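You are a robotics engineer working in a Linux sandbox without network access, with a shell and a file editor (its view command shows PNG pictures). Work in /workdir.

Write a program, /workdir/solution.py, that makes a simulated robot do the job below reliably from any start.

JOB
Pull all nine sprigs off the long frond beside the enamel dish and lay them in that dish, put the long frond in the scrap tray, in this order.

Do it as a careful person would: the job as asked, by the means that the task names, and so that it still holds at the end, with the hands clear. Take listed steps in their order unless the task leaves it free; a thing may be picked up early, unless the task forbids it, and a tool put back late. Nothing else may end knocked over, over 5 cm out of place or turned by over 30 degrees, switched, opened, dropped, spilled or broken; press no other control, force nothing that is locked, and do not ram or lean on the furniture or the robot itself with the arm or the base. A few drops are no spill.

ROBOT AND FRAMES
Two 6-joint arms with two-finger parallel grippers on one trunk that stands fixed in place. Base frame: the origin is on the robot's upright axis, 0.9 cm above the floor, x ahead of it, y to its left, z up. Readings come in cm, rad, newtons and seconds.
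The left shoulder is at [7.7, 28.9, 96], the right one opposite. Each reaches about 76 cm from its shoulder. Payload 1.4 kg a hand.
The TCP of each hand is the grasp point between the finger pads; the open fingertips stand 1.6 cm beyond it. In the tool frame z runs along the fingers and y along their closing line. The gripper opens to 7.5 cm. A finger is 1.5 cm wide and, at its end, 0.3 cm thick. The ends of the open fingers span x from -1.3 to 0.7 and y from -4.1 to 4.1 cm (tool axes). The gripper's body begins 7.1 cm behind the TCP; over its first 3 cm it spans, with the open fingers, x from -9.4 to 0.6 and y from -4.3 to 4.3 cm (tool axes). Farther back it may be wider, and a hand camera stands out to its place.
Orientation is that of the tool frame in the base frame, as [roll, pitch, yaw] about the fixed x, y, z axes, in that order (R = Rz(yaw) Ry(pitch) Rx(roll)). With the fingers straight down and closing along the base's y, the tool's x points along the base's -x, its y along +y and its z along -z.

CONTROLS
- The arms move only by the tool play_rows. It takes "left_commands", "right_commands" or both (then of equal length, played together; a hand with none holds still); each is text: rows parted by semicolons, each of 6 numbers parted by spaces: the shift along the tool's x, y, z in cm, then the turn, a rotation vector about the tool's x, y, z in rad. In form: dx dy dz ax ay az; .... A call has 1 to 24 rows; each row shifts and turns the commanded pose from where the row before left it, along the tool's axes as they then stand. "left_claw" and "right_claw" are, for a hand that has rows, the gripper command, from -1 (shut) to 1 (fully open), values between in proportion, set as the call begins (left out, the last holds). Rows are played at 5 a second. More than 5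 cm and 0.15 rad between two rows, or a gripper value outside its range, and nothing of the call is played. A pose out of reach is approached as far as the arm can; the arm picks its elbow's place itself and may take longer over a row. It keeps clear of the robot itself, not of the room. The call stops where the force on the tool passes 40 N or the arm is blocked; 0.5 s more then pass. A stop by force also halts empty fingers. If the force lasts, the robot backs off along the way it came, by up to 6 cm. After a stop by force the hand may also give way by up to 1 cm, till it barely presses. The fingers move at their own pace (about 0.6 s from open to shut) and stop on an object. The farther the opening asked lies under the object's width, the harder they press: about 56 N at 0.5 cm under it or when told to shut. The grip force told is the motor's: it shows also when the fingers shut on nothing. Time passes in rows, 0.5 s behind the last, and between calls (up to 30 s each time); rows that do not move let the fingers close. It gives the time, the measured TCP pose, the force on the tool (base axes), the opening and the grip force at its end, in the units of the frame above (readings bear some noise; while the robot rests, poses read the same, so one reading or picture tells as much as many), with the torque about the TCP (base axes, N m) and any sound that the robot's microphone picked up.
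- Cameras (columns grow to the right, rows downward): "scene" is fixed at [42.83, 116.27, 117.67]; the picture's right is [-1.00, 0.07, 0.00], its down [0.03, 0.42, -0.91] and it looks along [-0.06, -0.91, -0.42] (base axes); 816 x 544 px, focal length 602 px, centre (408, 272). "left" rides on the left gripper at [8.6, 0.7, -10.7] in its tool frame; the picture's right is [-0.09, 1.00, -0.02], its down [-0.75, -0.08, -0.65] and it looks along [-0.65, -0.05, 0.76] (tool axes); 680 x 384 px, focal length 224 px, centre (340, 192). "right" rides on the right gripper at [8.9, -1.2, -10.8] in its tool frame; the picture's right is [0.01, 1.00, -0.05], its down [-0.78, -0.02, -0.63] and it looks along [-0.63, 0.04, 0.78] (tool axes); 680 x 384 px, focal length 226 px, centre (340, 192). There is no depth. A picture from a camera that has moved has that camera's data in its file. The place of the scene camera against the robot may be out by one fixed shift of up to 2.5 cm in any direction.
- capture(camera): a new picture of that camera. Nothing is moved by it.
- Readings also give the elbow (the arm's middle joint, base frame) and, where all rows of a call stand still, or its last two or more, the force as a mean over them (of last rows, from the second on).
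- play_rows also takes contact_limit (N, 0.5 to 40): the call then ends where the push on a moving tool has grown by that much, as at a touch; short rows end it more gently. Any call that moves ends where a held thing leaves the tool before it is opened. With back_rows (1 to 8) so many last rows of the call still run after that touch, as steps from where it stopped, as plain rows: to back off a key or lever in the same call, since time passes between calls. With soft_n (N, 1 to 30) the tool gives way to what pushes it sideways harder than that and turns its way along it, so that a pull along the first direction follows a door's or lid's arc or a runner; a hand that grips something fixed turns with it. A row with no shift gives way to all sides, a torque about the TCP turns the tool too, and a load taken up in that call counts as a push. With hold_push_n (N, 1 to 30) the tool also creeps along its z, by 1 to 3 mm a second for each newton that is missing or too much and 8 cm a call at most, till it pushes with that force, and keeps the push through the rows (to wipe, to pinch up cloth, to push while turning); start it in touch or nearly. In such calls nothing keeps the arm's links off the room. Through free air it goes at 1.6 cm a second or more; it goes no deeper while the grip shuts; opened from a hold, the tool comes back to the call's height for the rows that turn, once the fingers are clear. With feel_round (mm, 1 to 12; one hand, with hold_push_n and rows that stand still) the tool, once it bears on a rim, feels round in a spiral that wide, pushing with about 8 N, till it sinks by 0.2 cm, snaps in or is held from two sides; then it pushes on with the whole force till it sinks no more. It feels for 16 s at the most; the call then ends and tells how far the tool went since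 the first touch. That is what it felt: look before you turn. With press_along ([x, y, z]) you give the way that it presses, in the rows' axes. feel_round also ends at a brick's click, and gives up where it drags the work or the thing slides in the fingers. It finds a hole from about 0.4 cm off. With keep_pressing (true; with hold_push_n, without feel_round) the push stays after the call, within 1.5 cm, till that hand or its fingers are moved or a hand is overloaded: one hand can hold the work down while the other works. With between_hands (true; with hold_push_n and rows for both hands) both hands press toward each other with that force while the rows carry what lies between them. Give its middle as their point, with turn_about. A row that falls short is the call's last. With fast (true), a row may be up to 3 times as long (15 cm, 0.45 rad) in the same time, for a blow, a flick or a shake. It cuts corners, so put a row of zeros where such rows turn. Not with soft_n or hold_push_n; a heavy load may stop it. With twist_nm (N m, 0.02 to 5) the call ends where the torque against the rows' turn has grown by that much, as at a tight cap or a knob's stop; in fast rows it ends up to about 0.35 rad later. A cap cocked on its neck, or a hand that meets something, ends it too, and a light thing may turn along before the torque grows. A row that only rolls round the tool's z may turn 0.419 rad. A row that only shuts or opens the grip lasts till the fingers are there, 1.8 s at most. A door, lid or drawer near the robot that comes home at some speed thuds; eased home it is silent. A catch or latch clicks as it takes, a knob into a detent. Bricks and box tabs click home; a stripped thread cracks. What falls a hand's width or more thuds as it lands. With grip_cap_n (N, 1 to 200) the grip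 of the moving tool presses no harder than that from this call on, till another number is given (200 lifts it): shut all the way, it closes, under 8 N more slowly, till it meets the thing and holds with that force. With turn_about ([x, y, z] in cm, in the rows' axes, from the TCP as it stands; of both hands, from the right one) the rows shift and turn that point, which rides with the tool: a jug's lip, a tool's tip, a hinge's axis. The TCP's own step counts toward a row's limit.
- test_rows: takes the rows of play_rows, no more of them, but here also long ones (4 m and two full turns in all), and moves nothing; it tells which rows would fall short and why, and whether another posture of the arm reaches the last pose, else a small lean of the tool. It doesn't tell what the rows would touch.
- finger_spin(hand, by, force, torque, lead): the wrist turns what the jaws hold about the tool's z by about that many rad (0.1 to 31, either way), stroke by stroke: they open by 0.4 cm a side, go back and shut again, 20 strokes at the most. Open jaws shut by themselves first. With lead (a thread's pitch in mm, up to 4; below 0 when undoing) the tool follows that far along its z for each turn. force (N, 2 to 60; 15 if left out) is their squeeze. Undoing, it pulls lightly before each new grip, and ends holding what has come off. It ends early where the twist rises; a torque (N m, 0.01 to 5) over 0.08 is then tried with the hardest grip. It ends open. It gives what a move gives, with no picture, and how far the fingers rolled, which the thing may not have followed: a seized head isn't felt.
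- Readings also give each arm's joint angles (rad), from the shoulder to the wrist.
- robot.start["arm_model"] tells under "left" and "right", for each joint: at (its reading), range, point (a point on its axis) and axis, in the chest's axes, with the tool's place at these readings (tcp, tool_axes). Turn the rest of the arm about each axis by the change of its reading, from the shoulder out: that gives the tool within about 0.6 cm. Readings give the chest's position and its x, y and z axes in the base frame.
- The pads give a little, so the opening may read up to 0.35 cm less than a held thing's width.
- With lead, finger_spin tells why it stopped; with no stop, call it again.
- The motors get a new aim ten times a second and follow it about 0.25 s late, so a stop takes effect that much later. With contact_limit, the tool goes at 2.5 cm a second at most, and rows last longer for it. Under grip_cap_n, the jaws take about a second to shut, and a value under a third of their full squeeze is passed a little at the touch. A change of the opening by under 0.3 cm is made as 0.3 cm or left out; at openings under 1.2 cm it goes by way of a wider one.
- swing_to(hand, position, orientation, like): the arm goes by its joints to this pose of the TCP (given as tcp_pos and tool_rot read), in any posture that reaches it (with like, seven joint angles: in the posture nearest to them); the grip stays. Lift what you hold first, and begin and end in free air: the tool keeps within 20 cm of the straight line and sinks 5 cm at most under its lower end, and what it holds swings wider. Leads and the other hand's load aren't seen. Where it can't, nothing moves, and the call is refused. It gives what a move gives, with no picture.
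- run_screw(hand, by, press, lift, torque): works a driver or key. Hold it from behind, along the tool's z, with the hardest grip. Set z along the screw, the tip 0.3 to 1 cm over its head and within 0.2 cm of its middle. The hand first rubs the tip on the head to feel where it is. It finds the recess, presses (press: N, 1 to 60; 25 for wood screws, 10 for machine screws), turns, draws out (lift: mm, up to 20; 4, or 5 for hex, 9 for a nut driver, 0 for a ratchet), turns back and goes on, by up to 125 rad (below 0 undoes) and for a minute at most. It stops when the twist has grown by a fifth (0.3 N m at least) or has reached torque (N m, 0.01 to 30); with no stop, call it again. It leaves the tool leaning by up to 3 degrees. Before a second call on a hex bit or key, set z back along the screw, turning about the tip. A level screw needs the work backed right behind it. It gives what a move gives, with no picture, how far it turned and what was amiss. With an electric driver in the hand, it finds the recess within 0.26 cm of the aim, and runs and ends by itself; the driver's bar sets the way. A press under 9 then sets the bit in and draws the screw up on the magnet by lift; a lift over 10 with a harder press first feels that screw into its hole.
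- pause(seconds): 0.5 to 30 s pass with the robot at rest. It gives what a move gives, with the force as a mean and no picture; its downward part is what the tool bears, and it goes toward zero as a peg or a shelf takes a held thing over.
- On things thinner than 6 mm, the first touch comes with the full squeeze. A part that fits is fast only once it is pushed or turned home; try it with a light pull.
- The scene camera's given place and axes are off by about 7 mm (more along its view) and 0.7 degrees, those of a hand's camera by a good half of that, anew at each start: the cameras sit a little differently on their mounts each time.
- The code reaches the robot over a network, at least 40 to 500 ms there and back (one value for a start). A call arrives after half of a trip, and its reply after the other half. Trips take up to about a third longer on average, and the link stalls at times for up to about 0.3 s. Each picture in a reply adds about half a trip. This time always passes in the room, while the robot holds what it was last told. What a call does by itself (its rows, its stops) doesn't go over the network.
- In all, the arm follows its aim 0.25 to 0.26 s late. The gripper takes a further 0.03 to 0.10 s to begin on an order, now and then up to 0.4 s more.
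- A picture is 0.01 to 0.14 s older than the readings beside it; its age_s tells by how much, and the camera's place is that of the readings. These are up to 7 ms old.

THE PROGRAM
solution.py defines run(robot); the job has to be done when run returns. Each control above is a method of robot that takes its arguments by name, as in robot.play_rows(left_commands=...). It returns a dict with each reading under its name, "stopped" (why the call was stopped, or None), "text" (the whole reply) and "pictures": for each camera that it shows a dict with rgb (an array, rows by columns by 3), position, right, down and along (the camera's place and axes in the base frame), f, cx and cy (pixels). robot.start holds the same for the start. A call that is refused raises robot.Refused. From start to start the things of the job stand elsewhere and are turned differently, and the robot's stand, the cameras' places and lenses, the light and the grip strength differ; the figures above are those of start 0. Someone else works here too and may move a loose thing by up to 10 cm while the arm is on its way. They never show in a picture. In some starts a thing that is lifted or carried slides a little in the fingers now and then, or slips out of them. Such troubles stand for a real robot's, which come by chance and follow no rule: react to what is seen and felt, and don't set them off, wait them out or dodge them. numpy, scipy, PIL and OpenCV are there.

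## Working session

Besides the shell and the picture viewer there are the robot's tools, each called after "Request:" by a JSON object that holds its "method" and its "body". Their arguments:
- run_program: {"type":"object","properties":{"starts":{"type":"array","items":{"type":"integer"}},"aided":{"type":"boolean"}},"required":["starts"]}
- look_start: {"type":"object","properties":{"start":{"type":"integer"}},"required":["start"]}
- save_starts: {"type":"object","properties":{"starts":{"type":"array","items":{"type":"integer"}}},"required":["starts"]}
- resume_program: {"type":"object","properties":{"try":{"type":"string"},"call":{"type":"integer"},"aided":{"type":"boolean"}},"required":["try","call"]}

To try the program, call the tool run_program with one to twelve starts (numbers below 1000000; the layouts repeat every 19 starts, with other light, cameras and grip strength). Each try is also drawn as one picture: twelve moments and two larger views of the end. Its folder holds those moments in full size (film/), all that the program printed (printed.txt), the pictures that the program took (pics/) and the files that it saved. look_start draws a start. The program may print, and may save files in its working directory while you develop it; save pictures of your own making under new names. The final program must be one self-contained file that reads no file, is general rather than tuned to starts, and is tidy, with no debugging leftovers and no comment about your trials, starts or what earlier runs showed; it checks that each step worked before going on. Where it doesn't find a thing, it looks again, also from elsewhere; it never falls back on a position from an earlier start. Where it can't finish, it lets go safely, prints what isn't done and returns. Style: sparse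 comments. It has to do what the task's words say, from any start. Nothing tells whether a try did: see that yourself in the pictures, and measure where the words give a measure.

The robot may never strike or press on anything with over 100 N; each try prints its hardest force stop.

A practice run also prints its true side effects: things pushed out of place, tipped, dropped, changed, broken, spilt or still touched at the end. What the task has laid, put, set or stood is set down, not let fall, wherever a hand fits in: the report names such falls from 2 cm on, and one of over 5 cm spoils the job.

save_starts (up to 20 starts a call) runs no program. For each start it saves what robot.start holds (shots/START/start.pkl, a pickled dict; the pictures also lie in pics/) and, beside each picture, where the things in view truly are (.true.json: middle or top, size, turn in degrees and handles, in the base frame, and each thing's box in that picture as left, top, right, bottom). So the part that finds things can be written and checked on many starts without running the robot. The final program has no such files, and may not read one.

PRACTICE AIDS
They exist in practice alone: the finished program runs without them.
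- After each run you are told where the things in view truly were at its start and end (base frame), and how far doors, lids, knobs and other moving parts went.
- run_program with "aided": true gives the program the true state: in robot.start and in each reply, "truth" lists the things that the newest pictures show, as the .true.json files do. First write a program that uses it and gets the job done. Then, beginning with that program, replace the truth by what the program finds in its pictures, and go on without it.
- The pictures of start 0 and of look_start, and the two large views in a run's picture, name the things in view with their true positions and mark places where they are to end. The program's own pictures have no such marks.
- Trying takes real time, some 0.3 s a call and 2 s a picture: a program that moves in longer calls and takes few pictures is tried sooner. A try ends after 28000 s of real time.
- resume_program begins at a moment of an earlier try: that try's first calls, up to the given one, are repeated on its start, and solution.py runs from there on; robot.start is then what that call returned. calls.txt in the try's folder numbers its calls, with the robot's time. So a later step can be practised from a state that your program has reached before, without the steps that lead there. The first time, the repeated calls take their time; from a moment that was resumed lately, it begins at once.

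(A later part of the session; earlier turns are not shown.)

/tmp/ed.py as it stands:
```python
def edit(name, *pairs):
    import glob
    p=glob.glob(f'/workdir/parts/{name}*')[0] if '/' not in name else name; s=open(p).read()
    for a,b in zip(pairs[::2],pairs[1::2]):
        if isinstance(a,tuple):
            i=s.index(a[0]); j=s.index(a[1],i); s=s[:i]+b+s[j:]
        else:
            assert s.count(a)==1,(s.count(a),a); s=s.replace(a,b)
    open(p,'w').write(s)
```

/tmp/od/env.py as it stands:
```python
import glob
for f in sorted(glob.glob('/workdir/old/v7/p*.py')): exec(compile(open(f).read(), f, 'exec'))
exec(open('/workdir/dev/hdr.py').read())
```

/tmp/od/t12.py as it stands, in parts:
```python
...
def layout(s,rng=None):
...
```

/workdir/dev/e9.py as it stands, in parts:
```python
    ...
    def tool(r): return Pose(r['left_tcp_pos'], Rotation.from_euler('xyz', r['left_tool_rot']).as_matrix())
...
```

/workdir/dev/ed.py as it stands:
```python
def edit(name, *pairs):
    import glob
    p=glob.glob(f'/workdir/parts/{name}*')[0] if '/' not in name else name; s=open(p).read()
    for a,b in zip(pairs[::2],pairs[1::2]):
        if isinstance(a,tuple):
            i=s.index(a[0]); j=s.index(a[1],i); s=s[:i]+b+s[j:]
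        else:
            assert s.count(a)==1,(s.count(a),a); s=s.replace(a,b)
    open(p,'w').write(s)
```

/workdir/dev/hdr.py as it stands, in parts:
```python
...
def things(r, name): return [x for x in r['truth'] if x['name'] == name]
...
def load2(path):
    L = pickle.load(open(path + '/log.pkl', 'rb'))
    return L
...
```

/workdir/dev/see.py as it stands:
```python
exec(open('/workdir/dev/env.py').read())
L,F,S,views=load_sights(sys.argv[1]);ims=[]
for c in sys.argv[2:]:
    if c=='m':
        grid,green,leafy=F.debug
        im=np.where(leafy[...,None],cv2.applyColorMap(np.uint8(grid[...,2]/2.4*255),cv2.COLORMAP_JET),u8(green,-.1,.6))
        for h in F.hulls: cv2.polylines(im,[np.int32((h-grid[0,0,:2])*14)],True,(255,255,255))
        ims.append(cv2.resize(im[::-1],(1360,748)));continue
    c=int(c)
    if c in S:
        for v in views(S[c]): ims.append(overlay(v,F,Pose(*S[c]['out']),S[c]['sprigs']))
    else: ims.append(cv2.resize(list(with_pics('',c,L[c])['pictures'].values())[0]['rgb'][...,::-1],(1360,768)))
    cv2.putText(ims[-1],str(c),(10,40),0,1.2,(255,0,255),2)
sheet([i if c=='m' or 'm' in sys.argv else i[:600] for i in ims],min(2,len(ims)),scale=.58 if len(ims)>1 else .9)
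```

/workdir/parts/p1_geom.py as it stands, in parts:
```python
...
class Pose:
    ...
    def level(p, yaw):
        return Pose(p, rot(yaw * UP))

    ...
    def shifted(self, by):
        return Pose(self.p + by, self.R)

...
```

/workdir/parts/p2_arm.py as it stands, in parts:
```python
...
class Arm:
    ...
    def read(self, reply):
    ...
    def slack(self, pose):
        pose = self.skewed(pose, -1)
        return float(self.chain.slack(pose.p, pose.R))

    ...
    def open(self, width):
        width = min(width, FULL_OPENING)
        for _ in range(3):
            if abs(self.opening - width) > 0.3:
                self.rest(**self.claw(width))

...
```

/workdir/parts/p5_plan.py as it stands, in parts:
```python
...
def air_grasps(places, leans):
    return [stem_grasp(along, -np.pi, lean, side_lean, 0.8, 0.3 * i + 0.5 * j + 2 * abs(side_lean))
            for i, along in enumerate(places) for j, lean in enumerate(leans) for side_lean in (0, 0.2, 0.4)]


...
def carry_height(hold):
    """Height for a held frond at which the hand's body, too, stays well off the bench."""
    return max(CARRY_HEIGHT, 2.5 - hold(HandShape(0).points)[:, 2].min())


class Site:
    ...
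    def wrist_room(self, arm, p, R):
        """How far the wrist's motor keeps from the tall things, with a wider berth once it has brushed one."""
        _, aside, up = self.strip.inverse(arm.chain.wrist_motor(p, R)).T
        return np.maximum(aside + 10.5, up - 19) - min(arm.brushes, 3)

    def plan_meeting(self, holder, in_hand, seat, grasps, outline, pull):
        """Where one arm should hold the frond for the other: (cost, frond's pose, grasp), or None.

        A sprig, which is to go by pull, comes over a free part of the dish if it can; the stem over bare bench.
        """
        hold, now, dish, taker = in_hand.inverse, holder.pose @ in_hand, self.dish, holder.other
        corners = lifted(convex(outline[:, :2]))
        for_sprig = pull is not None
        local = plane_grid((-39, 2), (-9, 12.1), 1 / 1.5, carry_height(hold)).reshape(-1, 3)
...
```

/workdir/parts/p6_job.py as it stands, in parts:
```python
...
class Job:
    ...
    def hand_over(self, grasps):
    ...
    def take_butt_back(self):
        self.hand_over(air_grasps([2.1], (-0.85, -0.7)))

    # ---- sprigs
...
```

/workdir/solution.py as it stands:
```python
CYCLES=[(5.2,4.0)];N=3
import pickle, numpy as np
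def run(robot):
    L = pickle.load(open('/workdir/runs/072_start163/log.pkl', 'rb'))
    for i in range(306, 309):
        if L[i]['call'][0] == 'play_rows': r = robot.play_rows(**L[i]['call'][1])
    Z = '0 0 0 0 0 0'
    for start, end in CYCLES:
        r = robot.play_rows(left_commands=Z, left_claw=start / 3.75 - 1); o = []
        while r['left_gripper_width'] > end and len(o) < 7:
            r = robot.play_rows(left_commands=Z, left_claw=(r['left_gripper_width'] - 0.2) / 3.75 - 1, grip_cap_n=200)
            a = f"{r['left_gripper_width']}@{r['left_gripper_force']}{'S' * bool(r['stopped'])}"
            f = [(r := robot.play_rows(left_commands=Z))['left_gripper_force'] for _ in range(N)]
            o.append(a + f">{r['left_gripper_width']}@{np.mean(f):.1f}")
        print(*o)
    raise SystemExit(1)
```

```bash
cd /workdir && sed -n '31,200p' dev/mock.py | cut -c1-260; head -c 600 dev/t12.py; cat dev/hdr.py | head -20 | cut -c1-200
```

```text
        for name,q in (('bowl '+side,P(H.points)),('bowl frond',pts)):
            a,b,c=s.site.strip.inverse(q).T;s.flag(name,np.where((a>-25)&(c<14),b+np.interp(c,(4,9),(14,11)),9).min(),-.5)
        for k in s.pose:
            if k not in s.holds: 
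                h=HandShape(s.w[k]);h.low,h.high=h.low[2:],h.high[2:];s.flag('frond-'+k,h.distance(s.pose[k],pts),1.2)
        if s.holds and side=='right' and 'left' in s.carry and s.carry['left'][0] in s.loose:
            s.flag('frond-finger',min(np.linalg.norm((pts-s.pose['left']([0,y*2.2,0]))[:,:2],axis=1).min() for y in(-1,1)),2.0)
        for y in(-1,1):
            q=P([.7,y*s.w[side]/2,1.6]);d=s.site.dish.pose.inverse(q)
            if abs(s.site.dish.edge_distance(d)+.3)<.9: s.flag('tip-rim '+side,d[2]-2.9,1.2)
        if s.holds: s.flag('front',-s.site.strip.inverse(s.frond([[15,0,0]]+[F.leaves[i].mean(0) for i in s.att]))[:,1].max(),-11)
        if s.holds: s.flag('frond-rim',np.linalg.norm(pts[:,None]-rims,axis=2).min(),1.2)
    def play_rows(s,grip_cap_n=None,**kw):
        side='left' if 'left_commands' in kw else 'right';text='';stop=None;s.calls+=1;s.t+=.7
        for f in list(s.faults):
            if f(s,side): s.faults.remove(f)
        for row in np.array([r.split() for r in kw[side+'_commands'].split(';')],float):
            assert np.linalg.norm(row[:3])<=5 and np.linalg.norm(row[3:])<=.15,row
            s.cmd=getattr(s,'cmd',dict(s.pose));P=s.cmd[side]=s.cmd[side]@Pose(row[:3],rot(row[3:]));s.t+=.2
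            low=P([[-1.3,0,1.6],[.7,0,1.6]])[:,2].min();floor=s.z+.4*any(v.edge_distance(v.pose.inverse(P.p))<0 for v in(s.site.dish,s.site.tray))
            P=s.pose[side]=P.shifted(max(floor-low,0)*UP)
            if side in s.holds:
                if len(s.holds)>1: s.flag('tug',-np.abs(row).max(),-.01)
                s.frond=P@s.holds[side]
            if side in s.carry:
                i,h=s.carry[side]
                if i not in s.loose and row.any(): text='heard: pop'
                if row.any(): s.loose[i]=P@h
            s.check(side)
        if side+'_claw' in kw:
            w=(kw[side+'_claw']+1)*3.75;P=s.pose[side];tip=s.frond.inverse(P(FINGERTIP))
            s.jaw=getattr(s,'jaw',{});s.jaw[side]=w
            if w>s.w[side]:
                s.w[side]=w
                if s.holds.pop(side,None) and not s.holds: s.flag('fall',s.z-s.frond(STEM_MIDDLE)[2],-2.4);s.drop()
                if side in s.carry: s.let(side)
            elif side not in s.holds and side not in s.carry:
                s.w[side]=w
                d=[np.linalg.norm(s.loose.get(i,s.frond)(F.leaves[i].mean(0))-P(FINGERTIP)) for i in range(9)];i=int(np.argmin(d))
                if w==0 and abs(tip[1])<1 and -2.5<tip[2]<1 and 0<tip[0]<33: s.holds[side]=P.inverse@s.frond;s.w[side]=.45
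                elif d[i]<2.8 and grip_cap_n and 3.5<w<4.3: s.carry[side]=(i,P.inverse@s.loose.get(i,s.frond))
        out={'stopped':stop,'text':text}
        for k,P in s.pose.items(): out.update({k+'_tcp_pos':P.p,k+'_tool_rot':Rotation.from_matrix(P.R).as_euler('xyz'),k+'_gripper_width':s.w[k],k+'_contact_force':[0,0,0],k+'_gripper_force':4*(k in s.holds or k in s.carry)})
        return out
    def let(s,side):
        i,_=s.carry.pop(side)
        if i in s.loose: s.loose[i]=Pose.level(lifted(s.loose[i].p[:2],s.z),s.loose[i].yaw)
    def capture(s,camera): s.pics+=1;return {'pictures':{camera:None}}
class MView:
    leaf=None;light=1
    def __init__(s,arm): s.tool=arm.pose;s.camera=arm.pose@arm.mount;s.wrist_axes=np.eye(3)
    def unhidden(s,x): return x
    def count_as_hand(s,*a): pass
    def sample(s,image,grid):
        from scipy.spatial import cKDTree
        if image is not None: return 1-s.sample(None,grid)
        if not W.loose: return np.zeros(grid.shape[:2])
        P=np.vstack([p(F.leaves[i]) for i,p in W.loose.items()]);return np.float32(cKDTree(P[:,:2]).query(grid[...,:2],distance_upper_bound=.1)[0]<.1)
Arm.view=lambda s,p:MView(s);Arm.calibrate=lambda s,v:v
true_of=lambda v:(W.site.dish if isinstance(v,Dish) else W.site.tray).pose
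Vessel.find=lambda s,*a:true_of(s);Vessel.fit=lambda s,*a:true_of(s);Dish.mark_clutter=lambda *a:None
def spot_frond(view,near,sprigs,yaw=None): note('spot',near,W.frond(STEM_MIDDLE));return W.frond if np.linalg.norm(W.frond(STEM_MIDDLE)-near)<20 else None
def _init(s,v,r): s.leaves,s.hulls,s.skew,s.pose=F.leaves,F.hulls,np.zeros(3),W.frond
Frond.__init__=_init;Frond.last=[np.zeros(6)]
Frond.track=lambda s,v,pose,*a:(W.frond,1.) if np.linalg.norm(pose(STEM_MIDDLE)-W.frond(STEM_MIDDLE))<3 else (pose,.3)
Frond.leafiness=lambda s,v,p:np.array([.7*(i not in W.loose) for i in range(9)])
def when(step,count,calls,act):
    st={'n':0}
    def f(s,side):
        if s.step==step and s.steps.count(step)==count:
            st['n']+=1
            if st['n']>calls: act(s);return True
    return f
def slip(s):
    for k in s.holds: s.w[k]=0
    s.holds.clear();s.drop()
def slip_sprig(s):
    for k in list(s.carry): s.let(k);s.w[k]=s.jaw[k]
def nudge(what,d):
    def act(s):
        if what=='frond': s.frond=s.frond.shifted(lifted(d))
        else: getattr(s.site,what).pose=getattr(s.site,what).pose.shifted(lifted(d))
    return act
def shed(i):
    def act(s): s.loose[i]=Pose.level(lifted(s.frond.p[:2],s.z),s.frond.yaw)
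    return act
FAULTS=dict(none=lambda:[],nudge=lambda:[when('pick_up_frond',1,1,nudge('frond',[-5,-4])),when('lay',1,3,nudge('dish',[-4,4])),when('scrap_stem',1,3,nudge('tray',[2,9]))],
  slip=lambda:[when('pluck',1,1,slip),when('pluck',9,7,slip),when('lay',3,1,slip_sprig),when('scrap_stem',1,3,slip)],
  shed=lambda:[when('pluck',1,0,shed(1)),when('pluck',1,1,shed(8)),when('take_stem_over',1,0,slip)])
args=sys.argv[1:];VERB[0]='-v' in args
for n in [int(a) for a in args[1:] if a[0]!='-']:
    W=World(n,FAULTS[args[0]]());t0=time.time()
    try: run(W)
    except Exception: print(traceback.format_exc()[-450:]);break
    D=W.site.dish;T=W.site.tray
    print(n,'in dish',sum(D.edge_distance(D.pose.inverse(p(F.leaves[i]))).max()<0 for i,p in W.loose.items()),'stem',T.edge_distance(T.pose.inverse(W.frond([[0,0,0],[33,0,0]]))).max().round(1),'regrips',W.steps.count('take_butt_back'),f"{W.t:.0f}s {W.calls} ca
exec(open('/workdir/dev/env.py').read())
L,F,S,views=load_sights('runs/011_start7')
def layout(s,rng=None):
    start=pickle.load(open(f'shots/{s}/start.pkl','rb'));start.setdefault('text','')
    T={}
    for f in glob.glob(f'shots/{s}/pics/*.true.json'):
        j=json.load(open(f))
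        for t in (j if isinstance(j,list) else j.get('things',j)): T[t['name']]=t
    c=lambda t:np.array(t.get('centre') or t.get('top'))
    z=c(T['enamel dish'])[2]-1.5;P=lambda n:Pose.level(np.r_[c(T[n])[:2],z],np.radians(T[n]['yaw']))
    site=Site();site.dish.pose=P('enamel dish');site.tray.pose=P('scrap trimport pickle, time, warnings, glob, json, sys
np.set_printoptions(linewidth=200, suppress=True, precision=2)
def note(*a): print(*[np.round(x, 2) if isinstance(x, (float, np.floating)) else x for x in a])
def load(path):
    L = pickle.load(open(path + '/log.pkl', 'rb')); cur = {}; out = []
    for r in L:
        cur = {**cur, **r}; out.append(cur)
    return out
def things(r, name): return [x for x in r['truth'] if x['name'] == name]
def true_frond(r):
    f = things(r, 'long frond')[0]; a = np.radians(f['yaw'])
    return Pose.level(np.array(f['centre']) - 16.5*heading(a) - .3*UP, a)
class Fake:
    def __init__(s, start): s.start = start
def view_of(arm, r):
    arm.read({**r, 'text': ''}); return arm.view(r['pictures'][arm.side])
def u8(x, lo, hi):
    return cv2.cvtColor(np.uint8(np.clip((np.nan_to_num(np.float32(x), nan=lo) - lo) / (hi - lo), 0, 1) * 255), cv2.COLOR_GRAY2BGR)
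def sheet(ims, cols, path='v/a.png', scale=1):
    h = max(i.shape[0] for i in ims); w = max(i.shape[1] for i in ims)
```

```bash
cd /workdir && python3 dev/mock.py none 11 -v 2>&1 | grep -a "MEET\|PULL\|SETBACK\|plan" | cut -c1-220; cat dev/env.py
```

```text
    pluck plan 8 1.29
    pluck MEET left [8] cost 0.0 at [-9.    4.5   4.47] 97.02 tips [36.78  0.11 -0.19] 175.0 [-0.25  0.  ] w 4.64 7.04
    pluck    PULL 8 175 4.6 4.16 4.16 1 1
    pluck plan 7 6.27
    pluck MEET left [7] cost 0.0 at [-22.5    6.     3.83] 97.02 tips [31.72  3.04 -0.77] -115.0 [-0.25  0.  ] w 4.95 6.46
    pluck    PULL 7 -115 4.9 4.27 4.27 1 1
    pluck plan 6 2.76
    pluck MEET left [6] cost 0.8 at [-9.    4.5   3.78] 103.02 tips [31.33 -2.99 -0.82] -65.0 [-0.39  0.  ] w 4.68 5.94
    pluck    PULL 6 -65 4.7 4.2 4.2 1 1
    pluck plan 5 11.03
    pluck MEET left [5] cost 1.4 at [-25.5    6.     3.88] 97.02 tips [24.49  3.61 -0.72] -108.92 [-0.24 -0.15] w 4.61 6.97
    pluck    PULL 5 -109 4.6 4.13 4.13 1 1
    pluck plan 4 10.98
    pluck MEET left [4] cost 1.13 at [-21.     4.5    3.44] 109.02 tips [24.37 -3.25 -1.16] -70.0 [-0.25  0.  ] w 5.17 7.09
    pluck    PULL 4 -70 5.2 4.29 4.29 1 1
    pluck plan 3 None
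    pluck MEET left [3] cost 0.3 at [-28.5    4.5    4.01] 103.02 tips [28.14  0.   -0.59] -180.0 [-0.3  0. ] w 0.6 2.4
    take_butt_back MEET right [3] cost 0.0 at [-39.     6.     4.78] 109.02 tips [2.1  0.   0.18] -180.0 [0.75 0.  ] w 0.6 2.4
    pluck plan 3 3.63
    pluck MEET left [3] cost 0.0 at [-10.5    6.     4.47] 97.02 tips [16.67  3.48 -0.63] -110.0 [-0.25  0.  ] w 4.84 7.24
    pluck    PULL 3 -110 4.8 4.16 4.16 1 1
    pluck plan 2 5.0
    pluck MEET left [2] cost 0.16 at [-10.5    3.     4.14] 103.02 tips [16.32 -3.34 -1.18] -63.92 [-0.24 -0.15] w 4.94 6.69
    pluck    PULL 2 -64 4.9 4.26 4.26 1 1
    pluck plan 1 12.74
    pluck MEET left [1] cost 2.76 at [-25.5    6.     4.43] 97.02 tips [ 8.43  3.56 -0.59] -108.92 [-0.24 -0.15] w 5.03 6.96
    pluck    PULL 1 -109 5.0 4.15 4.15 1 1
    pluck plan 0 15.14
    pluck MEET left [0] cost 3.74 at [-21.     1.5    3.39] 103.02 tips [ 8.58 -3.61 -1.62] -58.92 [-0.24 -0.15] w 5.01 6.53
    pluck    PULL 0 -59 5.0 2.73 2.73 0 0
    pluck SETBACK no sprig came away in the fingers
    pluck plan 0 16.11
    pluck MEET left [0] cost 5.39 at [-22.5    1.5    3.44] 103.02 tips [ 8.66 -3.81 -1.58] -68.92 [-0.24 -0.15] w 4.97 7.37
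    pluck    PULL 0 -69 5.0 2.69 2.69 0 0
    pluck SETBACK no sprig came away in the fingers
    pluck plan 0 16.64
    pluck MEET left [0] cost 5.24 at [-21.     1.5    3.39] 103.02 tips [ 8.58 -3.61 -1.62] -58.92 [-0.24 -0.15] w 5.01 6.53
    pluck    PULL 0 -59 5.0 2.73 2.73 0 0
    pluck SETBACK no sprig came away in the fingers
    take_stem_over MEET left [] cost 0.4 at [-33.     3.     4.42] 91.02 tips [16.5  -0.18 -0.6 ] 178.26 [-0.29  0.2 ] w 0.6 2.4
import glob
for f in sorted(glob.glob('/workdir/parts/p*.py')): exec(compile(open(f).read(), f, 'exec'))
exec(open('/workdir/dev/hdr.py').read())
```

```bash
cd /workdir && sed "s#/workdir/parts/p#/workdir/old/v13/p#" dev/env.py > dev/env13.py && sed "s#dev/env.py#dev/env13.py#" dev/t12.py > dev/t12_13.py && sed "s#dev/t12.py#dev/t12_13.py#" dev/mock.py > dev/mock13.py && (python3 dev/mock13.py none 11 15 4 18 -v 2>&1 | grep -a "MEET\|SETBACK\|plan" | cut -c1-220 > /tmp/o1 & python3 dev/mock.py none 11 15 4 18 -v 2>&1 | grep -a "MEET\|SETBACK\|plan" | cut -c1-220 > /tmp/o2; wait); diff /tmp/o1 /tmp/o2
```

```text
13,22c13,29
<     take_butt_back MEET right [3] cost 0.8 at [-39.    3.    4.7] 115.02 tips [ 2.1  -0.08  0.1 ] -169.52 [0.69 0.39] w 0.6 2.4
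<     pluck plan 3 0.84
<     pluck MEET left [3] cost 0.0 at [-9.    4.5   5.42] 103.02 tips [16.67  3.48 -0.63] -110.0 [-0.25  0.  ] w 4.84 7.24
<     pluck plan 2 2.74
<     pluck MEET left [2] cost 0.16 at [-10.5   -0.     4.86] 103.02 tips [16.32 -3.34 -1.18] -63.92 [-0.24 -0.15] w 4.94 6.69
<     pluck plan 1 7.18
<     pluck MEET left [1] cost 1.03 at [-12.     3.     5.41] 103.02 tips [ 8.65  3.28 -0.63] -115.0 [-0.25  0.  ] w 4.93 6.62
<     pluck plan 0 7.82
<     pluck MEET left [0] cost 3.93 at [-12.     0.     5.41] 109.02 tips [ 9.27 -3.88 -0.64] 135.0 [-0.25  0.  ] w 4.9 6.06
<     take_stem_over MEET left [] cost 0.4 at [-33.     4.5    5.45] 103.02 tips [16.5  -0.18 -0.6 ] 178.26 [-0.29  0.2 ] w 0.6 2.4
---
>     take_butt_back MEET right [3] cost 0.0 at [-39.     6.     4.78] 109.02 tips [2.1  0.   0.18] -180.0 [0.75 0.  ] w 0.6 2.4
>     pluck plan 3 3.63
>     pluck MEET left [3] cost 0.0 at [-10.5    6.     4.47] 97.02 tips [16.67  3.48 -0.63] -110.0 [-0.25  0.  ] w 4.84 7.24
>     pluck plan 2 5.0
>     pluck MEET left [2] cost 0.16 at [-10.5    3.     4.14] 103.02 tips [16.32 -3.34 -1.18] -63.92 [-0.24 -0.15] w 4.94 6.69
>     pluck plan 1 12.74
>     pluck MEET left [1] cost 2.76 at [-25.5    6.     4.43] 97.02 tips [ 8.43  3.56 -0.59] -108.92 [-0.24 -0.15] w 5.03 6.96
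>     pluck plan 0 15.14
>     pluck MEET left [0] cost 3.74 at [-21.     1.5    3.39] 103.02 tips [ 8.58 -3.61 -1.62] -58.92 [-0.24 -0.15] w 5.01 6.53
>     pluck SETBACK no sprig came away in the fingers
>     pluck plan 0 16.11
>     pluck MEET left [0] cost 5.39 at [-22.5    1.5    3.44] 103.02 tips [ 8.66 -3.81 -1.58] -68.92 [-0.24 -0.15] w 4.97 7.37
>     pluck SETBACK no sprig came away in the fingers
>     pluck plan 0 16.64
>     pluck MEET left [0] cost 5.24 at [-21.     1.5    3.39] 103.02 tips [ 8.58 -3.61 -1.62] -58.92 [-0.24 -0.15] w 5.01 6.53
>     pluck SETBACK no sprig came away in the fingers
>     take_stem_over MEET left [] cost 0.4 at [-33.     3.     4.42] 91.02 tips [16.5  -0.18 -0.6 ] 178.26 [-0.29  0.2 ] w 0.6 2.4
35c42
<     take_butt_back MEET right [3] cost 0.0 at [-24.     1.5    5.28] 118.07 tips [2.1  0.   0.18] -180.0 [0.75 0.  ] w 0.6 2.4
---
>     take_butt_back MEET right [3] cost 0.0 at [-39.     1.5    5.28] 88.07 tips [2.1  0.   0.18] -180.0 [0.75 0.  ] w 0.6 2.4
```

```bash
cd /workdir && cat > dev/t100.py <<'EOF'
exec(open('/workdir/dev/t12.py').read())
for n in range(19):
    l,r,site,fr=layout(n)
    out=[]
    for g in air_grasps([2.1],(-0.85,-0.7)):
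        best=None
        for yaw in np.radians([0,6,12,18]):
            pose=site.strip@Pose.level([-11,2,carry_height(g.tool)],yaw)@Pose([-8.5,0,0])
            t=pose@g.tool
            s,b=r.slack(t),float(site.wrist_room(r,t.p,t.R))
            c=8*max(.3-s,0)+10*max(-b,0)
            if best is None or c<best[0]: best=(c,s,b)
        out.append('%.1f/%.2f/%.1f'%best)
    print(n,site.dish.pose.p.round(0),round(np.degrees(site.strip.yaw)),*out)
EOF
python3 dev/t100.py; for r in runs/07[012]_* runs/06[5-9]_*; do echo $r $(grep -a "MEET right" $r/printed.txt | head -1| sed 's/.*at//' | cut -c1-90) $(grep -a "plan [0-3] " $r/printed.txt | sed 's/.*plan//' | tr '\n' ' '); done 2>/dev/null | cut -c1-200
```

```text
0 [50.  9. 74.] 95 0.0/0.45/2.5 0.0/0.44/4.5 0.0/0.45/6.7 0.0/0.41/2.5 0.0/0.41/5.0 0.0/0.41/7.7
1 [40.  6. 76.] 93 0.0/0.48/2.5 0.0/0.48/4.4 0.0/0.48/6.6 0.0/0.42/2.5 0.0/0.42/5.0 0.0/0.42/7.7
2 [38. 13. 76.] 94 0.0/0.36/0.3 0.0/0.36/2.4 0.0/0.36/4.8 0.0/0.32/0.6 0.0/0.32/3.1 0.0/0.32/5.9
3 [44. 11. 74.] 94 0.0/0.32/2.6 0.0/0.32/4.8 0.0/0.33/7.2 0.0/0.44/0.4 0.0/0.44/2.8 0.0/0.30/8.1
4 [53.  3. 74.] 91 0.0/0.55/2.5 0.0/0.55/4.3 0.0/0.55/6.4 0.0/0.50/2.5 0.0/0.50/4.8 0.0/0.50/7.5
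5 [49. 16. 76.] 87 1.4/0.13/1.0 0.0/0.30/0.5 0.0/0.31/2.9 1.3/0.14/1.2 0.2/0.28/1.3 0.0/0.42/1.4
6 [35. 19. 74.] 97 0.7/0.21/0.7 0.0/0.38/0.2 0.0/0.38/2.5 0.8/0.20/1.0 0.0/0.34/1.1 0.0/0.34/3.8
7 [45. 17. 76.] 93 0.3/0.26/0.6 0.1/0.43/-0.0 0.0/0.43/2.2 0.4/0.25/0.8 0.0/0.39/0.9 0.0/0.39/3.5
8 [46. 21. 75.] 97 0.2/0.28/0.5 0.1/0.28/2.7 0.0/0.44/2.1 0.3/0.27/0.7 0.0/0.41/0.8 0.0/0.41/3.5
9 [42. 17. 74.] 94 0.5/0.24/0.6 0.0/0.41/0.1 0.0/0.41/2.3 0.6/0.23/0.8 0.0/0.37/0.9 0.0/0.37/3.6
10 [41. 13. 76.] 92 0.0/0.33/0.4 0.0/0.33/2.5 0.0/0.33/4.9 0.0/0.30/0.6 0.0/0.44/0.7 0.0/0.30/6.0
11 [51. 30. 75.] 91 2.8/-0.05/1.9 1.4/0.13/1.4 0.8/0.20/0.9 2.5/-0.02/1.9 1.3/0.13/2.1 0.3/0.26/2.2
12 [50.  9. 75.] 89 0.0/0.46/0.2 0.0/0.46/2.1 0.0/0.30/7.3 0.0/0.42/0.4 0.0/0.42/2.8 0.0/0.42/5.5
13 [42. 15. 75.] 92 0.2/0.28/0.5 0.2/0.28/2.7 0.0/0.44/2.2 0.4/0.26/0.8 0.0/0.40/0.8 0.0/0.40/3.5
14 [46. 15. 75.] 91 0.2/0.27/0.5 0.2/0.27/2.7 0.0/0.44/2.2 0.3/0.26/0.8 0.0/0.40/0.8 0.0/0.40/3.5
15 [40. 14. 76.] 100 0.0/0.35/2.6 0.0/0.35/4.7 0.0/0.36/7.1 0.0/0.32/2.6 0.0/0.32/5.2 0.0/0.33/8.0
16 [43. 23. 74.] 96 1.2/0.16/0.9 0.0/0.32/0.4 0.0/0.33/2.7 1.1/0.16/1.1 0.0/0.30/1.2 0.0/0.31/4.0
17 [40. 12. 76.] 92 0.0/0.35/0.3 0.0/0.34/2.5 0.0/0.35/4.8 0.0/0.31/0.6 0.0/0.31/3.2 0.0/0.31/6.0
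18 [52. 10. 74.] 90 0.0/0.42/0.2 0.0/0.42/2.2 0.0/0.42/4.5 0.0/0.39/0.4 0.0/0.39/2.9 0.0/0.39/5.6
runs/070_start152
runs/071_start141
runs/071_start145
runs/071_start149
runs/071_start151
runs/071_start152
runs/071_start155
runs/072_start156
runs/072_start157
runs/072_start158
runs/072_start159
runs/072_start160
runs/072_start161
runs/072_start162
runs/072_start163
runs/072_start164
runs/072_start165
runs/072_start166
runs/072_start167
runs/065_start149
runs/066_start141
runs/066_start145
runs/066_start149
runs/066_start151
runs/066_start152
runs/066_start153
runs/067_start152
runs/068_start152
runs/069_start141
runs/069_start145
runs/069_start149
runs/069_start151
runs/069_start152
runs/069_start154
```

```bash
cd /workdir && cat dev/g.sh; ls runs/072_start163; for r in runs/07[012]_* runs/06[0-9]_* runs/05*; do f=$r/notes.txt; [ -f $f ] && echo ${r:5} L$((${r##*start}%19)) $(grep -a "MEET right" $f | head -1| sed 's/.* at//; s/tips[^]]*]//; s/w 0.6.*//' | cut -c1-90) $(grep -a "plan [0-3] " $f | sed 's/.*plan//' | tr '\n' ' '); done 2>/dev/null | cut -c1-170 | awk 'NF>3'
```

```text
#!/bin/bash
# notes between two calls
awk -v a=$2 -v b=$3 '{n=substr($1,2)+0} n>=a&&n<=b' runs/$1/notes.txt | sed 's/  */ /g; s/ [0-9]*s\]/]/; s/truetilt/T/' | cut -c1-${W:-150}
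calls.txt
film
film.png
log.pkl
notes.txt
pics
printed.txt
sights.pkl
snaps.pkl
solution.py
071_start141 L8 [-36. 0. 5.53] 85.94 -180.0 [0.75 0. ] 3 24.31 3 5.01 2 5.45 1 11.27 0 13.14
071_start145 L12 [-28.5 1.5 5.57] 88.18 -180.0 [0.75 0. ] 3 None 3 0.64 2 2.59 1 9.1 0 12.12
071_start149 L16 [-39. -9. 4.78] 102.74 -180.0 [0.75 0. ] 3 1.36 2 4.56 2 4.46 1 12.19 0 12.33
071_start151 L18 [-33. 0. 5.64] 96.46 -180.0 [0.75 0. ] 3 None 3 0.63 2 1.74 1 7.47 0 13.76 0 13.42
071_start152 L0 [-31.5 3. 5.4] 95.9 -180.0 [0.75 0. ] 3 None 3 0.61 2 1.9 1 7.5 0 11.73
071_start155 L3 [-33. 4.5 5.47] 82.57 -180.0 [0.75 0. ] 3 3.06 2 3.8 2 3.44 1 10.56 0 11.28
072_start156 L4 [-18. 3. 4.78] 103.09 -180.0 [0.75 0. ] 3 None 3 1.38 2 7.7 1 7.7 0 25.8
072_start157 L5 [-39. 9. 4.76] 105.66 -174.8 [0.74 0.2 ] 3 2.99 2 7.52 2 6.13 1 10.8 0 12.71
072_start158 L6 [-39. -0. 4.76] 121.17 -174.8 [0.74 0.2 ] 3 4.14 3 0.78 2 1.89 1 10.02 0 10.08
072_start159 L7 [-39. 7.5 4.78] 80.93 -180.0 [0.75 0. ] 3 1.08 2 3.59 2 3.06 1 9.12 0 13.55
072_start160 L8 [-39. 0. 4.7] 115.71 -169.52 [0.69 0.39] 3 16.37 3 0.64 2 2.36 1 5.64 0 9.06
072_start161 L9 [-31.5 -4.5 4.78] 116.51 -180.0 [0.75 0. ] 3 1.66 2 3.37 1 None 1 9.37 0 11.32
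072_start162 L10 [-27. 0. 4.76] 122.08 -174.8 [0.74 0.2 ] 3 4.61 3 3.88 2 3.26 1 10.11 0 11.62
072_start163 L11 [-39. 3. 4.7] 114.68 -169.52 [0.69 0.39] 3 None 3 1.01 2 4.83 1 9.6 0 9.0
072_start165 L13 [-39. 9. 4.78] 55.92 -180.0 [0.75 0. ] 3 0.74 2 2.82 1 None 1 12.05 0 15.34
072_start166 L14 [-36. 4.5 4.76] 110.54 -174.8 [0.74 0.2 ] 3 0.73 2 2.6 1 None 1 8.46 0 9.0
072_start167 L15 [-22.5 0. 5.32] 118.35 -180.0 [0.75 0. ] 3 11.13
060_start141 L8 [-39. -3. 4.57] 115.74 -171.54 [0.59 0.39] 3 23.61 3 4.91 2 5.63 1 14.28 0 7.16
060_start142 L9 [-39. -6. 4.78] 93.17 -180.0 [0.75 0. ] 3 1.34 2 2.51 1 None 1 10.69 0 10.82
060_start143 L10 [-34.5 6. 4.78] 79.64 -180.0 [0.75 0. ] 3 0.88 2 1.85 1 None 1 8.28 0 8.81 0 10.89
060_start147 L14 [-36. 6. 4.78] 80.44 -180.0 [0.75 0. ] 3 0.75 2 3.47 1 None 1 9.74 0 13.21
060_start148 L15 [-39. -4.5 4.57] 118.44 -171.54 [0.59 0.39] 3 14.93 3 0.65 2 1.54 1 11.97 0 6.93
060_start150 L17 [-39. 7.5 4.78] 73.18 -180.0 [0.75 0. ] 3 10.34 3 0.64 2 1.26 1 8.71 0 12.74
061_start141 L8 [-39. -1.5 5.65] 91.73 -180.0 [0.75 0. ] 3 18.41 3 0.97 2 1.39 1 7.41 0 10.37
061_start143 L10 [-39. 0. 4.62] 115.64 -175.8 [0.63 0.2 ] 3 2.41 2 4.56 2 4.49 1 19.27 0 14.4
061_start144 L11 [-39. 1.5 5.14] 90.32 -180.0 [0.75 0. ] 3 None 3 4.65 2 2.48 1 13.53 0 13.72
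061_start145 L12 [-30. 1.5 5.62] 88.48 -180.0 [0.75 0. ] 3 None 3 2.27 2 3.12 1 9.57 0 12.5
061_start146 L13 [-34.5 0. 5.39] 98.42 -180.0 [0.75 0. ] 3 4.78 3 4.52 2 5.96 1 12.62 0 12.11
061_start149 L16 3 1.39 2 2.46 1 None 1 None 1 None 1 None 1 None 1 None
062_start141 L8 [-39. -1.5 5.27] 91.75 -180.0 [0.75 0. ] 3 19.81 3 0.71 2 1.51 1 7.33 0 9.6
062_start143 L10 [-37.5 1.5 4.78] 103.66 -180.0 [0.75 0. ] 3 0.94 2 1.61 1 None 1 7.69 0 13.69
062_start144 L11 [-39. 6. 4.78] 108.32 -180.0 [0.75 0. ] 3 6.35 2 5.71 1 14.02 0 15.48
062_start145 L12 [-31.5 0. 5.61] 94.18 -180.0 [0.75 0. ] 3 None 3 1.91 2 1.71 1 9.32 0 13.84
062_start146 L13 [-36. -0. 4.78] 104.47 -180.0 [0.75 0. ] 3 0.64 2 2.67 1 None 1 10.08 0 14.76
062_start149 L16 [-39. -9. 4.78] 90.46 -180.0 [0.75 0. ] 3 1.43 2 2.96 1 None 1 11.35 0 13.1
063_start141 L8 [-37.5 -0. 5.37] 85.74 -180.0 [0.75 0. ] 3 23.15 3 4.42 2 4.45 1 10.46 0 12.93
063_start145 L12 [-33. 1.5 5.52] 94.47 -180.0 [0.75 0. ] 3 None 3 0.64 2 1.28 1 7.99 0 13.47
063_start146 L13 [-36. 3. 4.78] 92.47 -180.0 [0.75 0. ] 3 0.64 2 1.45 1 None 1 9.36 0 12.24
063_start149 L16 [-39. -9. 4.78] 108.76 -180.0 [0.75 0. ] 3 5.33 3 5.61 2 5.46 1 12.16 0 13.79
066_start141 L8 [-33. -1.5 5.6] 97.97 -180.0 [0.75 0. ] 3 22.95 3 3.48 2 5.61 1 9.48 0 10.92
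066_start145 L12 [-30. 0. 5.49] 94.45 -180.0 [0.75 0. ] 3 None 3 3.72 2 4.84 1 9.48 0 11.84
066_start149 L16 [-39. -9. 4.78] 102.74 -180.0 [0.75 0. ] 3 6.35 3 5.76 2 7.55 1 12.28 0 12.69
066_start151 L18 [-31.5 -0. 5.61] 96.48 -180.0 [0.75 0. ] 3 None 3 1.35 2 1.96 1 8.12 0 7.06
066_start152 L0 [-30. 3. 5.27] 95.88 -180.0 [0.75 0. ] 3 None 3 0.74 2 1.99 1 8.26 0 9.27
066_start153 L1 [-33. 4.5 4.78] 75.26 -180.0 [0.75 0. ] 3 0.62 2 1.37 1 None 1 7.3 0 9.87
069_start141 L8 [-36. -1.5 5.49] 91.76 -180.0 [0.75 0. ] 3 24.29 3 5.76 2 5.0 1 11.29 0 13.32
069_start145 L12 [-33. 1.5 5.56] 94.15 -180.0 [0.75 0. ] 3 None 3 2.01 2 5.16 1 11.82 0 16.59
069_start149 L16 [-39. -9. 4.78] 96.75 -180.0 [0.75 0. ] 3 1.4 2 3.2 1 None 1 12.33 0 13.86
069_start151 L18 [-33. 0. 5.33] 96.48 -180.0 [0.75 0. ] 3 None 3 2.66 2 3.46 1 11.01 0 15.9 0 17.07
069_start152 L0 [-31.5 3. 5.36] 95.88 -180.0 [0.75 0. ] 3 None 3 0.88 2 2.48 1 7.9 0 14.54
069_start154 L2 [-39. 6. 4.78] 68.9 -180.0 [0.75 0. ] 3 2.03 2 5.28 2 4.49 1 11.18 0 12.59
```

```bash
cd /workdir && cat > /tmp/e2.py <<'EOF'
exec(open('/workdir/dev/ed.py').read())
edit('p5', '''    def plan_meeting(self, holder''', '''    def strain(self, arm, hold):
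        """How hard it is for an arm with that hold on the frond to bring its lowest sprigs over the dish."""
        tools = [self.strip @ Pose.level([-11, 2, carry_height(hold)], yaw) @ hold.shifted([-8.5, 0, 0])
                 for yaw in (0, 0.1, 0.2, 0.3)]
        return min(max(0.3 - arm.slack(tool), 0) + max(-self.wrist_room(arm, tool.p, tool.R), 0) for tool in tools)

    def plan_meeting(self, holder''')
edit('p6', '''        self.hand_over(air_grasps([2.1], (-0.85, -0.7)))
''', '''        grasps = air_grasps([2.1], (-0.85, -0.7))
        for grasp in grasps:
            grasp.cost += 14 * self.site.strain(self.right, grasp.tool)
        self.hand_over(grasps)
''')
EOF
python3 /tmp/e2.py; python3 dev/mock.py none 11 -v 2>&1 | grep -a "MEET r\|SETBACK\|plan\|in dish" | cut -c1-220; for s in 156 157 158 159 160 161 162 165 166; do echo $s; grep -a -A12 "== scrap_stem" runs/072_start$s/notes.txt | sed 's/  */ /g' | cut -c1-220 | grep -a "stem\|touched\|located" | grep -v "=="; done
```

```text
    pluck plan 8 1.29
    pluck plan 7 6.27
    pluck plan 6 2.76
    pluck plan 5 11.03
    pluck plan 4 10.98
    pluck plan 3 None
    take_butt_back MEET right [3] cost 1.33 at [-24.    3.    4.7] 115.02 tips [ 2.1  -0.08  0.1 ] -169.52 [0.69 0.39] w 0.6 2.4
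    pluck plan 3 0.84
    pluck plan 2 2.74
    pluck plan 1 7.18
    pluck plan 0 7.82
11 in dish 9 stem -2.4 regrips 1 724s 583 calls 72 pics cpu 46 pluck/hands:1.46 lay/frond-left:0.92 take_butt_back/front:-12.1 pluck/front:-12.1
156
[778 1053s] tray stem 
[787 1064s] touched True 0.44
[787 1064s] stem 
[794 1076s] stem [-0.31 0.14 0. 0. 0. -0. ] [ 0. 32.8] [0, 33.0]
[794 1076s] stem [-0. -0.18 -0. -0. 0. 0. ] [ 0.2 32.8] [0, 33.0]
[794 1076s] located in tray frame [ 16.45 0. 1.11 -16.55 -0.02 1.11] tray 
157
[751 899s] tray stem 
[759 908s] touched True 0.69
[759 908s] stem 
[766 918s] stem [ 0.72 -0.09 0.01 -0. 0. 0.02] [ 0.2 32.8] [0, 33.0]
[766 918s] stem [-0.05 -0.1 0.01 -0. 0. 0. ] [ 0. 32.8] [0, 33.0]
[766 918s] located in tray frame [ 16.71 -0.73 0.33 -16.29 -1.03 0.33] tray 
158
[672 927s] tray stem 
[680 937s] touched True 0.53
[680 937s] stem 
[687 950s] stem [-0.4 0.2 0. 0. 0. -0. ] [ 0. 32.8] [0, 33.0]
[687 950s] stem [-0.1 -0. 0. -0. -0. -0. ] [ 0. 32.8] [0, 33.0]
[687 950s] located in tray frame [ 16.93 -1.2 0.39 -16.07 -1.09 0.39] tray 
159
[743 990s] tray stem 
[750 1000s] touched True 0.87
[750 1000s] stem 
[757 1011s] stem [-0.11 0.25 0.01 0. 0. -0.01] [ 0. 32.8] [0, 33.0]
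[757 1011s] stem [ 0.02 -0.1 0.01 0. 0. 0. ] [ 0. 32.8] [0, 33.0]
[757 1011s] located in tray frame [ 17.46 -1.33 0.16 -15.54 -1.46 0.16] tray 
160
[689 948s] tray stem 
[696 957s] touched True 0.97
[696 957s] stem 
[703 967s] stem [ 0.54 0.07 0.01 0. 0. -0.02] [ 0.4 32.8] [0, 33.0]
[703 967s] stem [ 0.01 -0.13 0.01 -0. 0. 0. ] [ 0. 32.8] [0, 33.0]
[703 967s] located in tray frame [ 17.01 -1.36 0.48 -15.99 -1.48 0.48] tray 
161
[674 848s] tray stem 
[682 858s] touched True 0.46
[682 858s] stem 
[689 869s] stem [-0.06 0.21 0.01 -0. -0. -0.01] [ 0. 32.8] [0, 33.0]
[689 869s] stem [-0.01 -0.17 0. -0. -0. -0. ] [ 0. 32.8] [0, 33.0]
[689 869s] located in tray frame [ 17.11 -1.19 0.74 -15.89 -1.58 0.74] tray 
162
[722 822s] tray stem 
[728 829s] touched True 0.58
[728 829s] stem 
[735 838s] stem [-0.22 0.2 0.01 0. -0. 0. ] [ 0. 32.8] [0, 33.0]
[735 838s] stem [-0.11 -0.08 0. 0. -0. 0. ] [ 0. 32.8] [0, 33.0]
[735 838s] located in tray frame [ 17.11 -0.67 0.69 -15.89 -1.07 0.69] tray 
165
[657 970s] tray stem 
[664 980s] touched True 0.51
[664 980s] stem 
[671 991s] stem [-0.46 0.29 0.01 -0. 0. 0.01] [ 0. 32.8] [0, 33.0]
[671 991s] stem [-0.1 -0.09 0. -0. 0. 0. ] [ 0. 32.8] [0, 33.0]
[671 991s] located in tray frame [ 17.18 -1.31 0.46 -15.81 -2.32 0.46] tray 
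166
[685 835s] tray stem 
[694 845s] touched True 0.48
[694 845s] stem 
[701 855s] stem [-0.26 0.21 0.01 -0. 0. 0. ] [ 0. 32.8] [0, 33.0]
[701 855s] stem [-0.08 -0.18 0. -0. 0. 0. ] [ 0. 32.8] [0, 33.0]
[701 855s] located in tray frame [ 17.58 -0.96 0.5 -15.41 -1.66 0.5 ] tray 
```

```bash
cd /workdir && cat dev/t81.py | cut -c1-250; for r in runs/07[01]_* runs/069* runs/066*; do echo $r $(grep -a -A8 "== scrap_stem" $r/notes.txt | sed 's/  */ /g' | grep -a "touched\|\] stem" | head -2| cut -c1-150); done; sed -n 1,60p dev/build.py | cut -c1-220
```

```text
exec(open('/workdir/dev/env.py').read())
import os
for run in sys.argv[1:]:
    L=load2(run);sizes=[tuple(t['size'][:2]) for t in things(L[0],'leafy sprig')];o=[]
    def T(i,s):
        for t in things(L[i],'leafy sprig') if L[i].get('truth') else []:
            if tuple(t['size'][:2])==sizes[s]: return t
    num=lambda l:[float(x) for x in re.findall(r'-?\d+\.\d*',l)]
    import re
    for l in open(run+'/notes.txt'):
        if not l.startswith('['): continue
        c=int(l.split()[0][1:])
        if 'MEET' in l: tz=num(l.split('tips')[1])[2]
        if 'PULL' in l: s=int(l.split('PULL')[1].split()[0])
        if 'LAY' in l: lz=num(l)[2]
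        if 'release' in l:
            a,b=T(c,s),T(c+2,s)
            if a and b: o.append(f"s{s}:{a['centre'][2]-b['centre'][2]:.1f}({lz-.4-tz:.1f}{num(l)[2]:+.1f} t{a['tilt']})")
    print(run[14:],*o)
runs/070_start152
runs/071_start141 [727 993s] touched True 0.91 [727 993s] stem ERR [-0.26 0.61 0.33] yaw -2.3 truetilt 42
runs/071_start145 [725 906s] touched True 0.39 [725 906s] stem ERR [0.06 0.24 0.05] yaw 0.9 truetilt 7
runs/071_start149 [726 1001s] touched True 0.68 [726 1001s] stem ERR [-0.07 0.42 -0.34] yaw -3.0 truetilt 19
runs/071_start151 [812 1015s] touched False -1.02 [812 1015s] stem ERR [-0.28 0.09 0.11] yaw 1.6 truetilt 18
runs/071_start152 [709 896s] touched True 0.92 [709 896s] stem ERR [0.3 1.01 0.54] yaw 2.9 truetilt 16
runs/071_start155 [792 1232s] touched True 1.03 [792 1232s] stem ERR [-0.49 0.99 -0.03] yaw -3.0 truetilt 22
runs/069_start141 [651 889s] touched True 0.75 [651 889s] stem ERR [-0.28 0.52 0.07] yaw -2.1 truetilt 17
runs/069_start145 [650 823s] touched True 0.51 [650 823s] stem ERR [ 0.14 0.37 -0.24] yaw 1.3 truetilt 13
runs/069_start149 [954 1243s] touched True 0.8 [954 1243s] stem ERR [0.01 0.26 0.1 ] yaw -2.7 truetilt 18
runs/069_start151 [717 898s] touched True 0.66 [717 898s] stem ERR [ 0.42 0.39 -0.63] yaw 1.3 truetilt 20
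runs/069_start152 [705 877s] touched True 1.32 [705 877s] stem ERR [-0.79 4.42 0.59] yaw 4.2 truetilt 19
runs/069_start154 [744 990s] touched True 0.53 [744 990s] stem ERR [-0.57 3.7 -0.67] yaw 1.0 truetilt 11
runs/066_start141 [626 855s] touched True 0.63 [626 855s] stem ERR [ 0.07 0.61 -0.16] yaw -2.4 truetilt 19
runs/066_start145 [626 801s] touched True 0.41 [626 801s] stem ERR [0.07 0.29 0.03] yaw 0.4 truetilt 12
runs/066_start149 [735 987s] touched True 0.73 [735 987s] stem ERR [ 0.1 0.37 -0.33] yaw -2.4 truetilt 17
runs/066_start151 [676 826s] touched True 0.6 [676 826s] stem ERR [ 0.46 0.74 -0.86] yaw 1.5 truetilt 19
runs/066_start152 [658 816s] touched True 0.9 [658 816s] stem ERR [ 0.35 2.06 -0.46] yaw 3.8 truetilt 22
runs/066_start153 [602 767s] touched True 0.49 [602 767s] stem ERR [ 0.25 0.25 -0.04] yaw 2.6 truetilt 18
import sys, glob, re
mode = sys.argv[1] if len(sys.argv) > 1 else 'dev'
src = "".join(open(f).read().rstrip('\n') + "\n\n\n" for f in sorted(glob.glob('/workdir/parts/p*.py'))).rstrip('\n') + "\n"
if mode == 'final':
    src = "".join(l for l in src.splitlines(True) if not l.rstrip().endswith('#dbg'))
else:
    for f in sys.argv[2:]: src += "\n" + open(f).read()
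    src += open('/workdir/dev/wrap.py').read()
compile(src, 'solution.py', 'exec')
open('/workdir/solution.py', 'w').write(src)
print(len(src.splitlines()), 'lines')
```

```bash
cd /workdir && cat > dev/t101.py <<'EOF'
exec(open('/workdir/dev/env.py').read())
import os,re
for run in sys.argv[1:]:
    if not os.path.exists(run+'/log.pkl'): continue
    ls=[l for l in open(run+'/notes.txt') if '] stem ERR' in l]
    if not ls: continue
    c=int(ls[0].split()[0][1:]);L=load2(run)
    def T(i,n):
        t=things(L[i],n); return t[0] if t else None
    tr=T(c,'scrap tray');o=[]
    for i in range(c-1,min(c+5,len(L))):
        f=T(i,'long frond')
        o.append(f"{f['centre'][2]-tr['centre'][2]+tr['size'][2]/2:.2f}/t{f['tilt']}/w{L[i]['left_gripper_width']}" if f else '-')
    print(run[5:],*o)
EOF
python3 dev/t101.py runs/071_* runs/069* runs/066*; W=200 bash dev/g.sh 072_start158 630 690 | cut -c1-170 | tail -32
```

```text
[641] == gather
[643] stem [ 0.26 -0.64 0. 0. 0. -0. ] [ 1.4 32.8] [33.0]
[643] sight 0.92 x [0. 0. 0.] [0. 0. 0.] tilt [-0.2 -0.3]
[643] strays? 0.0 0.0 False
[643] == take_stem_over
[643] MEET left [] cost 0.4 at [-30. -1.5 5.87] 73.17 tips [16.5 -0.18 -0.6 ] 178.26 [-0.29 0.2 ] w 0.6 2.4
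[648] stem [ 0.59 -3.13 0. 0. 0.01 0. ] [ 0.6 32.8] [33.0]
[648] sight 0.99 x [0. 0. 0.] [0. 0. 0.] tilt [-0.1 0.3]
[650] stem [-0.96 2.77 0. -0. -0. -0. ] [ 4. 31.8] [33.0]
[650] sight 0.87 x [0. 0. 0.] [0. 0. 0.] tilt [0. 0.4]
[653] stem [ 0. 0.48 -0. -0. 0. 0. ] [ 0. 24.2] []
[653] sight 1.0 x [0. 0. 0.] [0. 0. 0.] tilt [0.1 0.3]
[653] line_up 3.6 [-0.06 0.54 -0.02] [-0.2 -0.2 0.3]
[658] stem [ 0. -0.17 0. 0. -0. -0. ] [ 0. 25.2] []
[658] sight 0.98 x [0. 0. 0.] [0. 0. 0.] tilt [0.1 0.3]
[658] line_up 0.0 [-0.05 -0.17 -0.01] [-0.1 -0.1 0.2]
[660] stem [ 0. -0.06 0. 0. 0. 0. ] [ 0. 25.2] []
[660] sight 0.95 x [0. 0. 0.] [0. 0. 0.] tilt [0.1 0.3]
[660] line_up 0.0 [ 0.04 -0.18 0.05] [-0. -0.1 0.2]
[662] width 0.52
[666] == scrap_stem
[672] tray stem 
[680] touched True 0.53
[680] stem 
[683] == locate_frond
[685] spot 0.47 [35.8 58.37 74.99] -67.57
[687] stem [-0.4 0.2 0. 0. 0. -0. ] [ 0. 32.8] [0, 33.0]
[687] sight 1.0 x [0. 0. 0.] [0. 0. 0.] tilt [-0. 0.]
[687] stem [-0.1 -0. 0. -0. -0. -0. ] [ 0. 32.8] [0, 33.0]
[687] sight 1.0 x [0. 0. 0.] [0. 0. 0.] tilt [ 0. -0.]
[687] located in tray frame [ 16.93 -1.2 0.39 -16.07 -1.09 0.39] tray 
[687] cpu 71.81Traceback (most recent call last):
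  File "/workdir/dev/t101.py", line 13, in <module>
    o.append(f"{f['centre'][2]-tr['centre'][2]+tr['size'][2]/2:.2f}/t{f['tilt']}/w{L[i]['left_gripper_width']}" if f else '-')
                               ~~^^^^^^^^^^
KeyError: 'centre'
```

```bash
cd /workdir && sed -i "s/tr\['centre'\]\[2\]+tr\['size'\]\[2\]\/2/tr['top'][2]+tr['size'][2]/" dev/t101.py && python3 dev/t101.py runs/071_* runs/069* runs/066*; python3 dev/see.py runs/072_start158 660 671 672; tail -n +660 runs/072_start158/calls.txt | cut -c1-110 | head -24
```

```text
660 901.7 s capture
661 905.0 s play_rows
662 906.1 s play_rows
663 907.7 s play_rows
664 908.9 s play_rows
665 910.1 s play_rows
666 912.3 s play_rows
667 916.3 s play_rows
668 917.4 s play_rows
669 921.4 s play_rows
670 924.0 s play_rows
671 927.0 s play_rows
672 927.3 s capture
673 929.9 s play_rows
674 930.9 s play_rows
675 932.5 s play_rows
676 933.5 s play_rows
677 934.5 s play_rows
678 935.4 s play_rows
679 936.5 s play_rows
680 937.4 s play_rows
681 938.6 s play_rows
682 939.8 s play_rows
683 941.6 s play_rowsTraceback (most recent call last):
  File "/workdir/dev/t101.py", line 13, in <module>
    o.append(f"{f['centre'][2]-tr['top'][2]+tr['size'][2]:.2f}/t{f['tilt']}/w{L[i]['left_gripper_width']}" if f else '-')
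                                            ~~~~~~~~~~^^^
IndexError: list index out of range
Traceback (most recent call last):
  File "/workdir/dev/see.py", line 12, in <module>
    else: ims.append(cv2.resize(list(with_pics('',c,L[c])['pictures'].values())[0]['rgb'][...,::-1],(1360,768)))
                                ~~~~~~~~~~~~~~~~~~~~~~~~~~~~~~~~~~~~~~~~~~~~~~~^^^
IndexError: list index out of range
```

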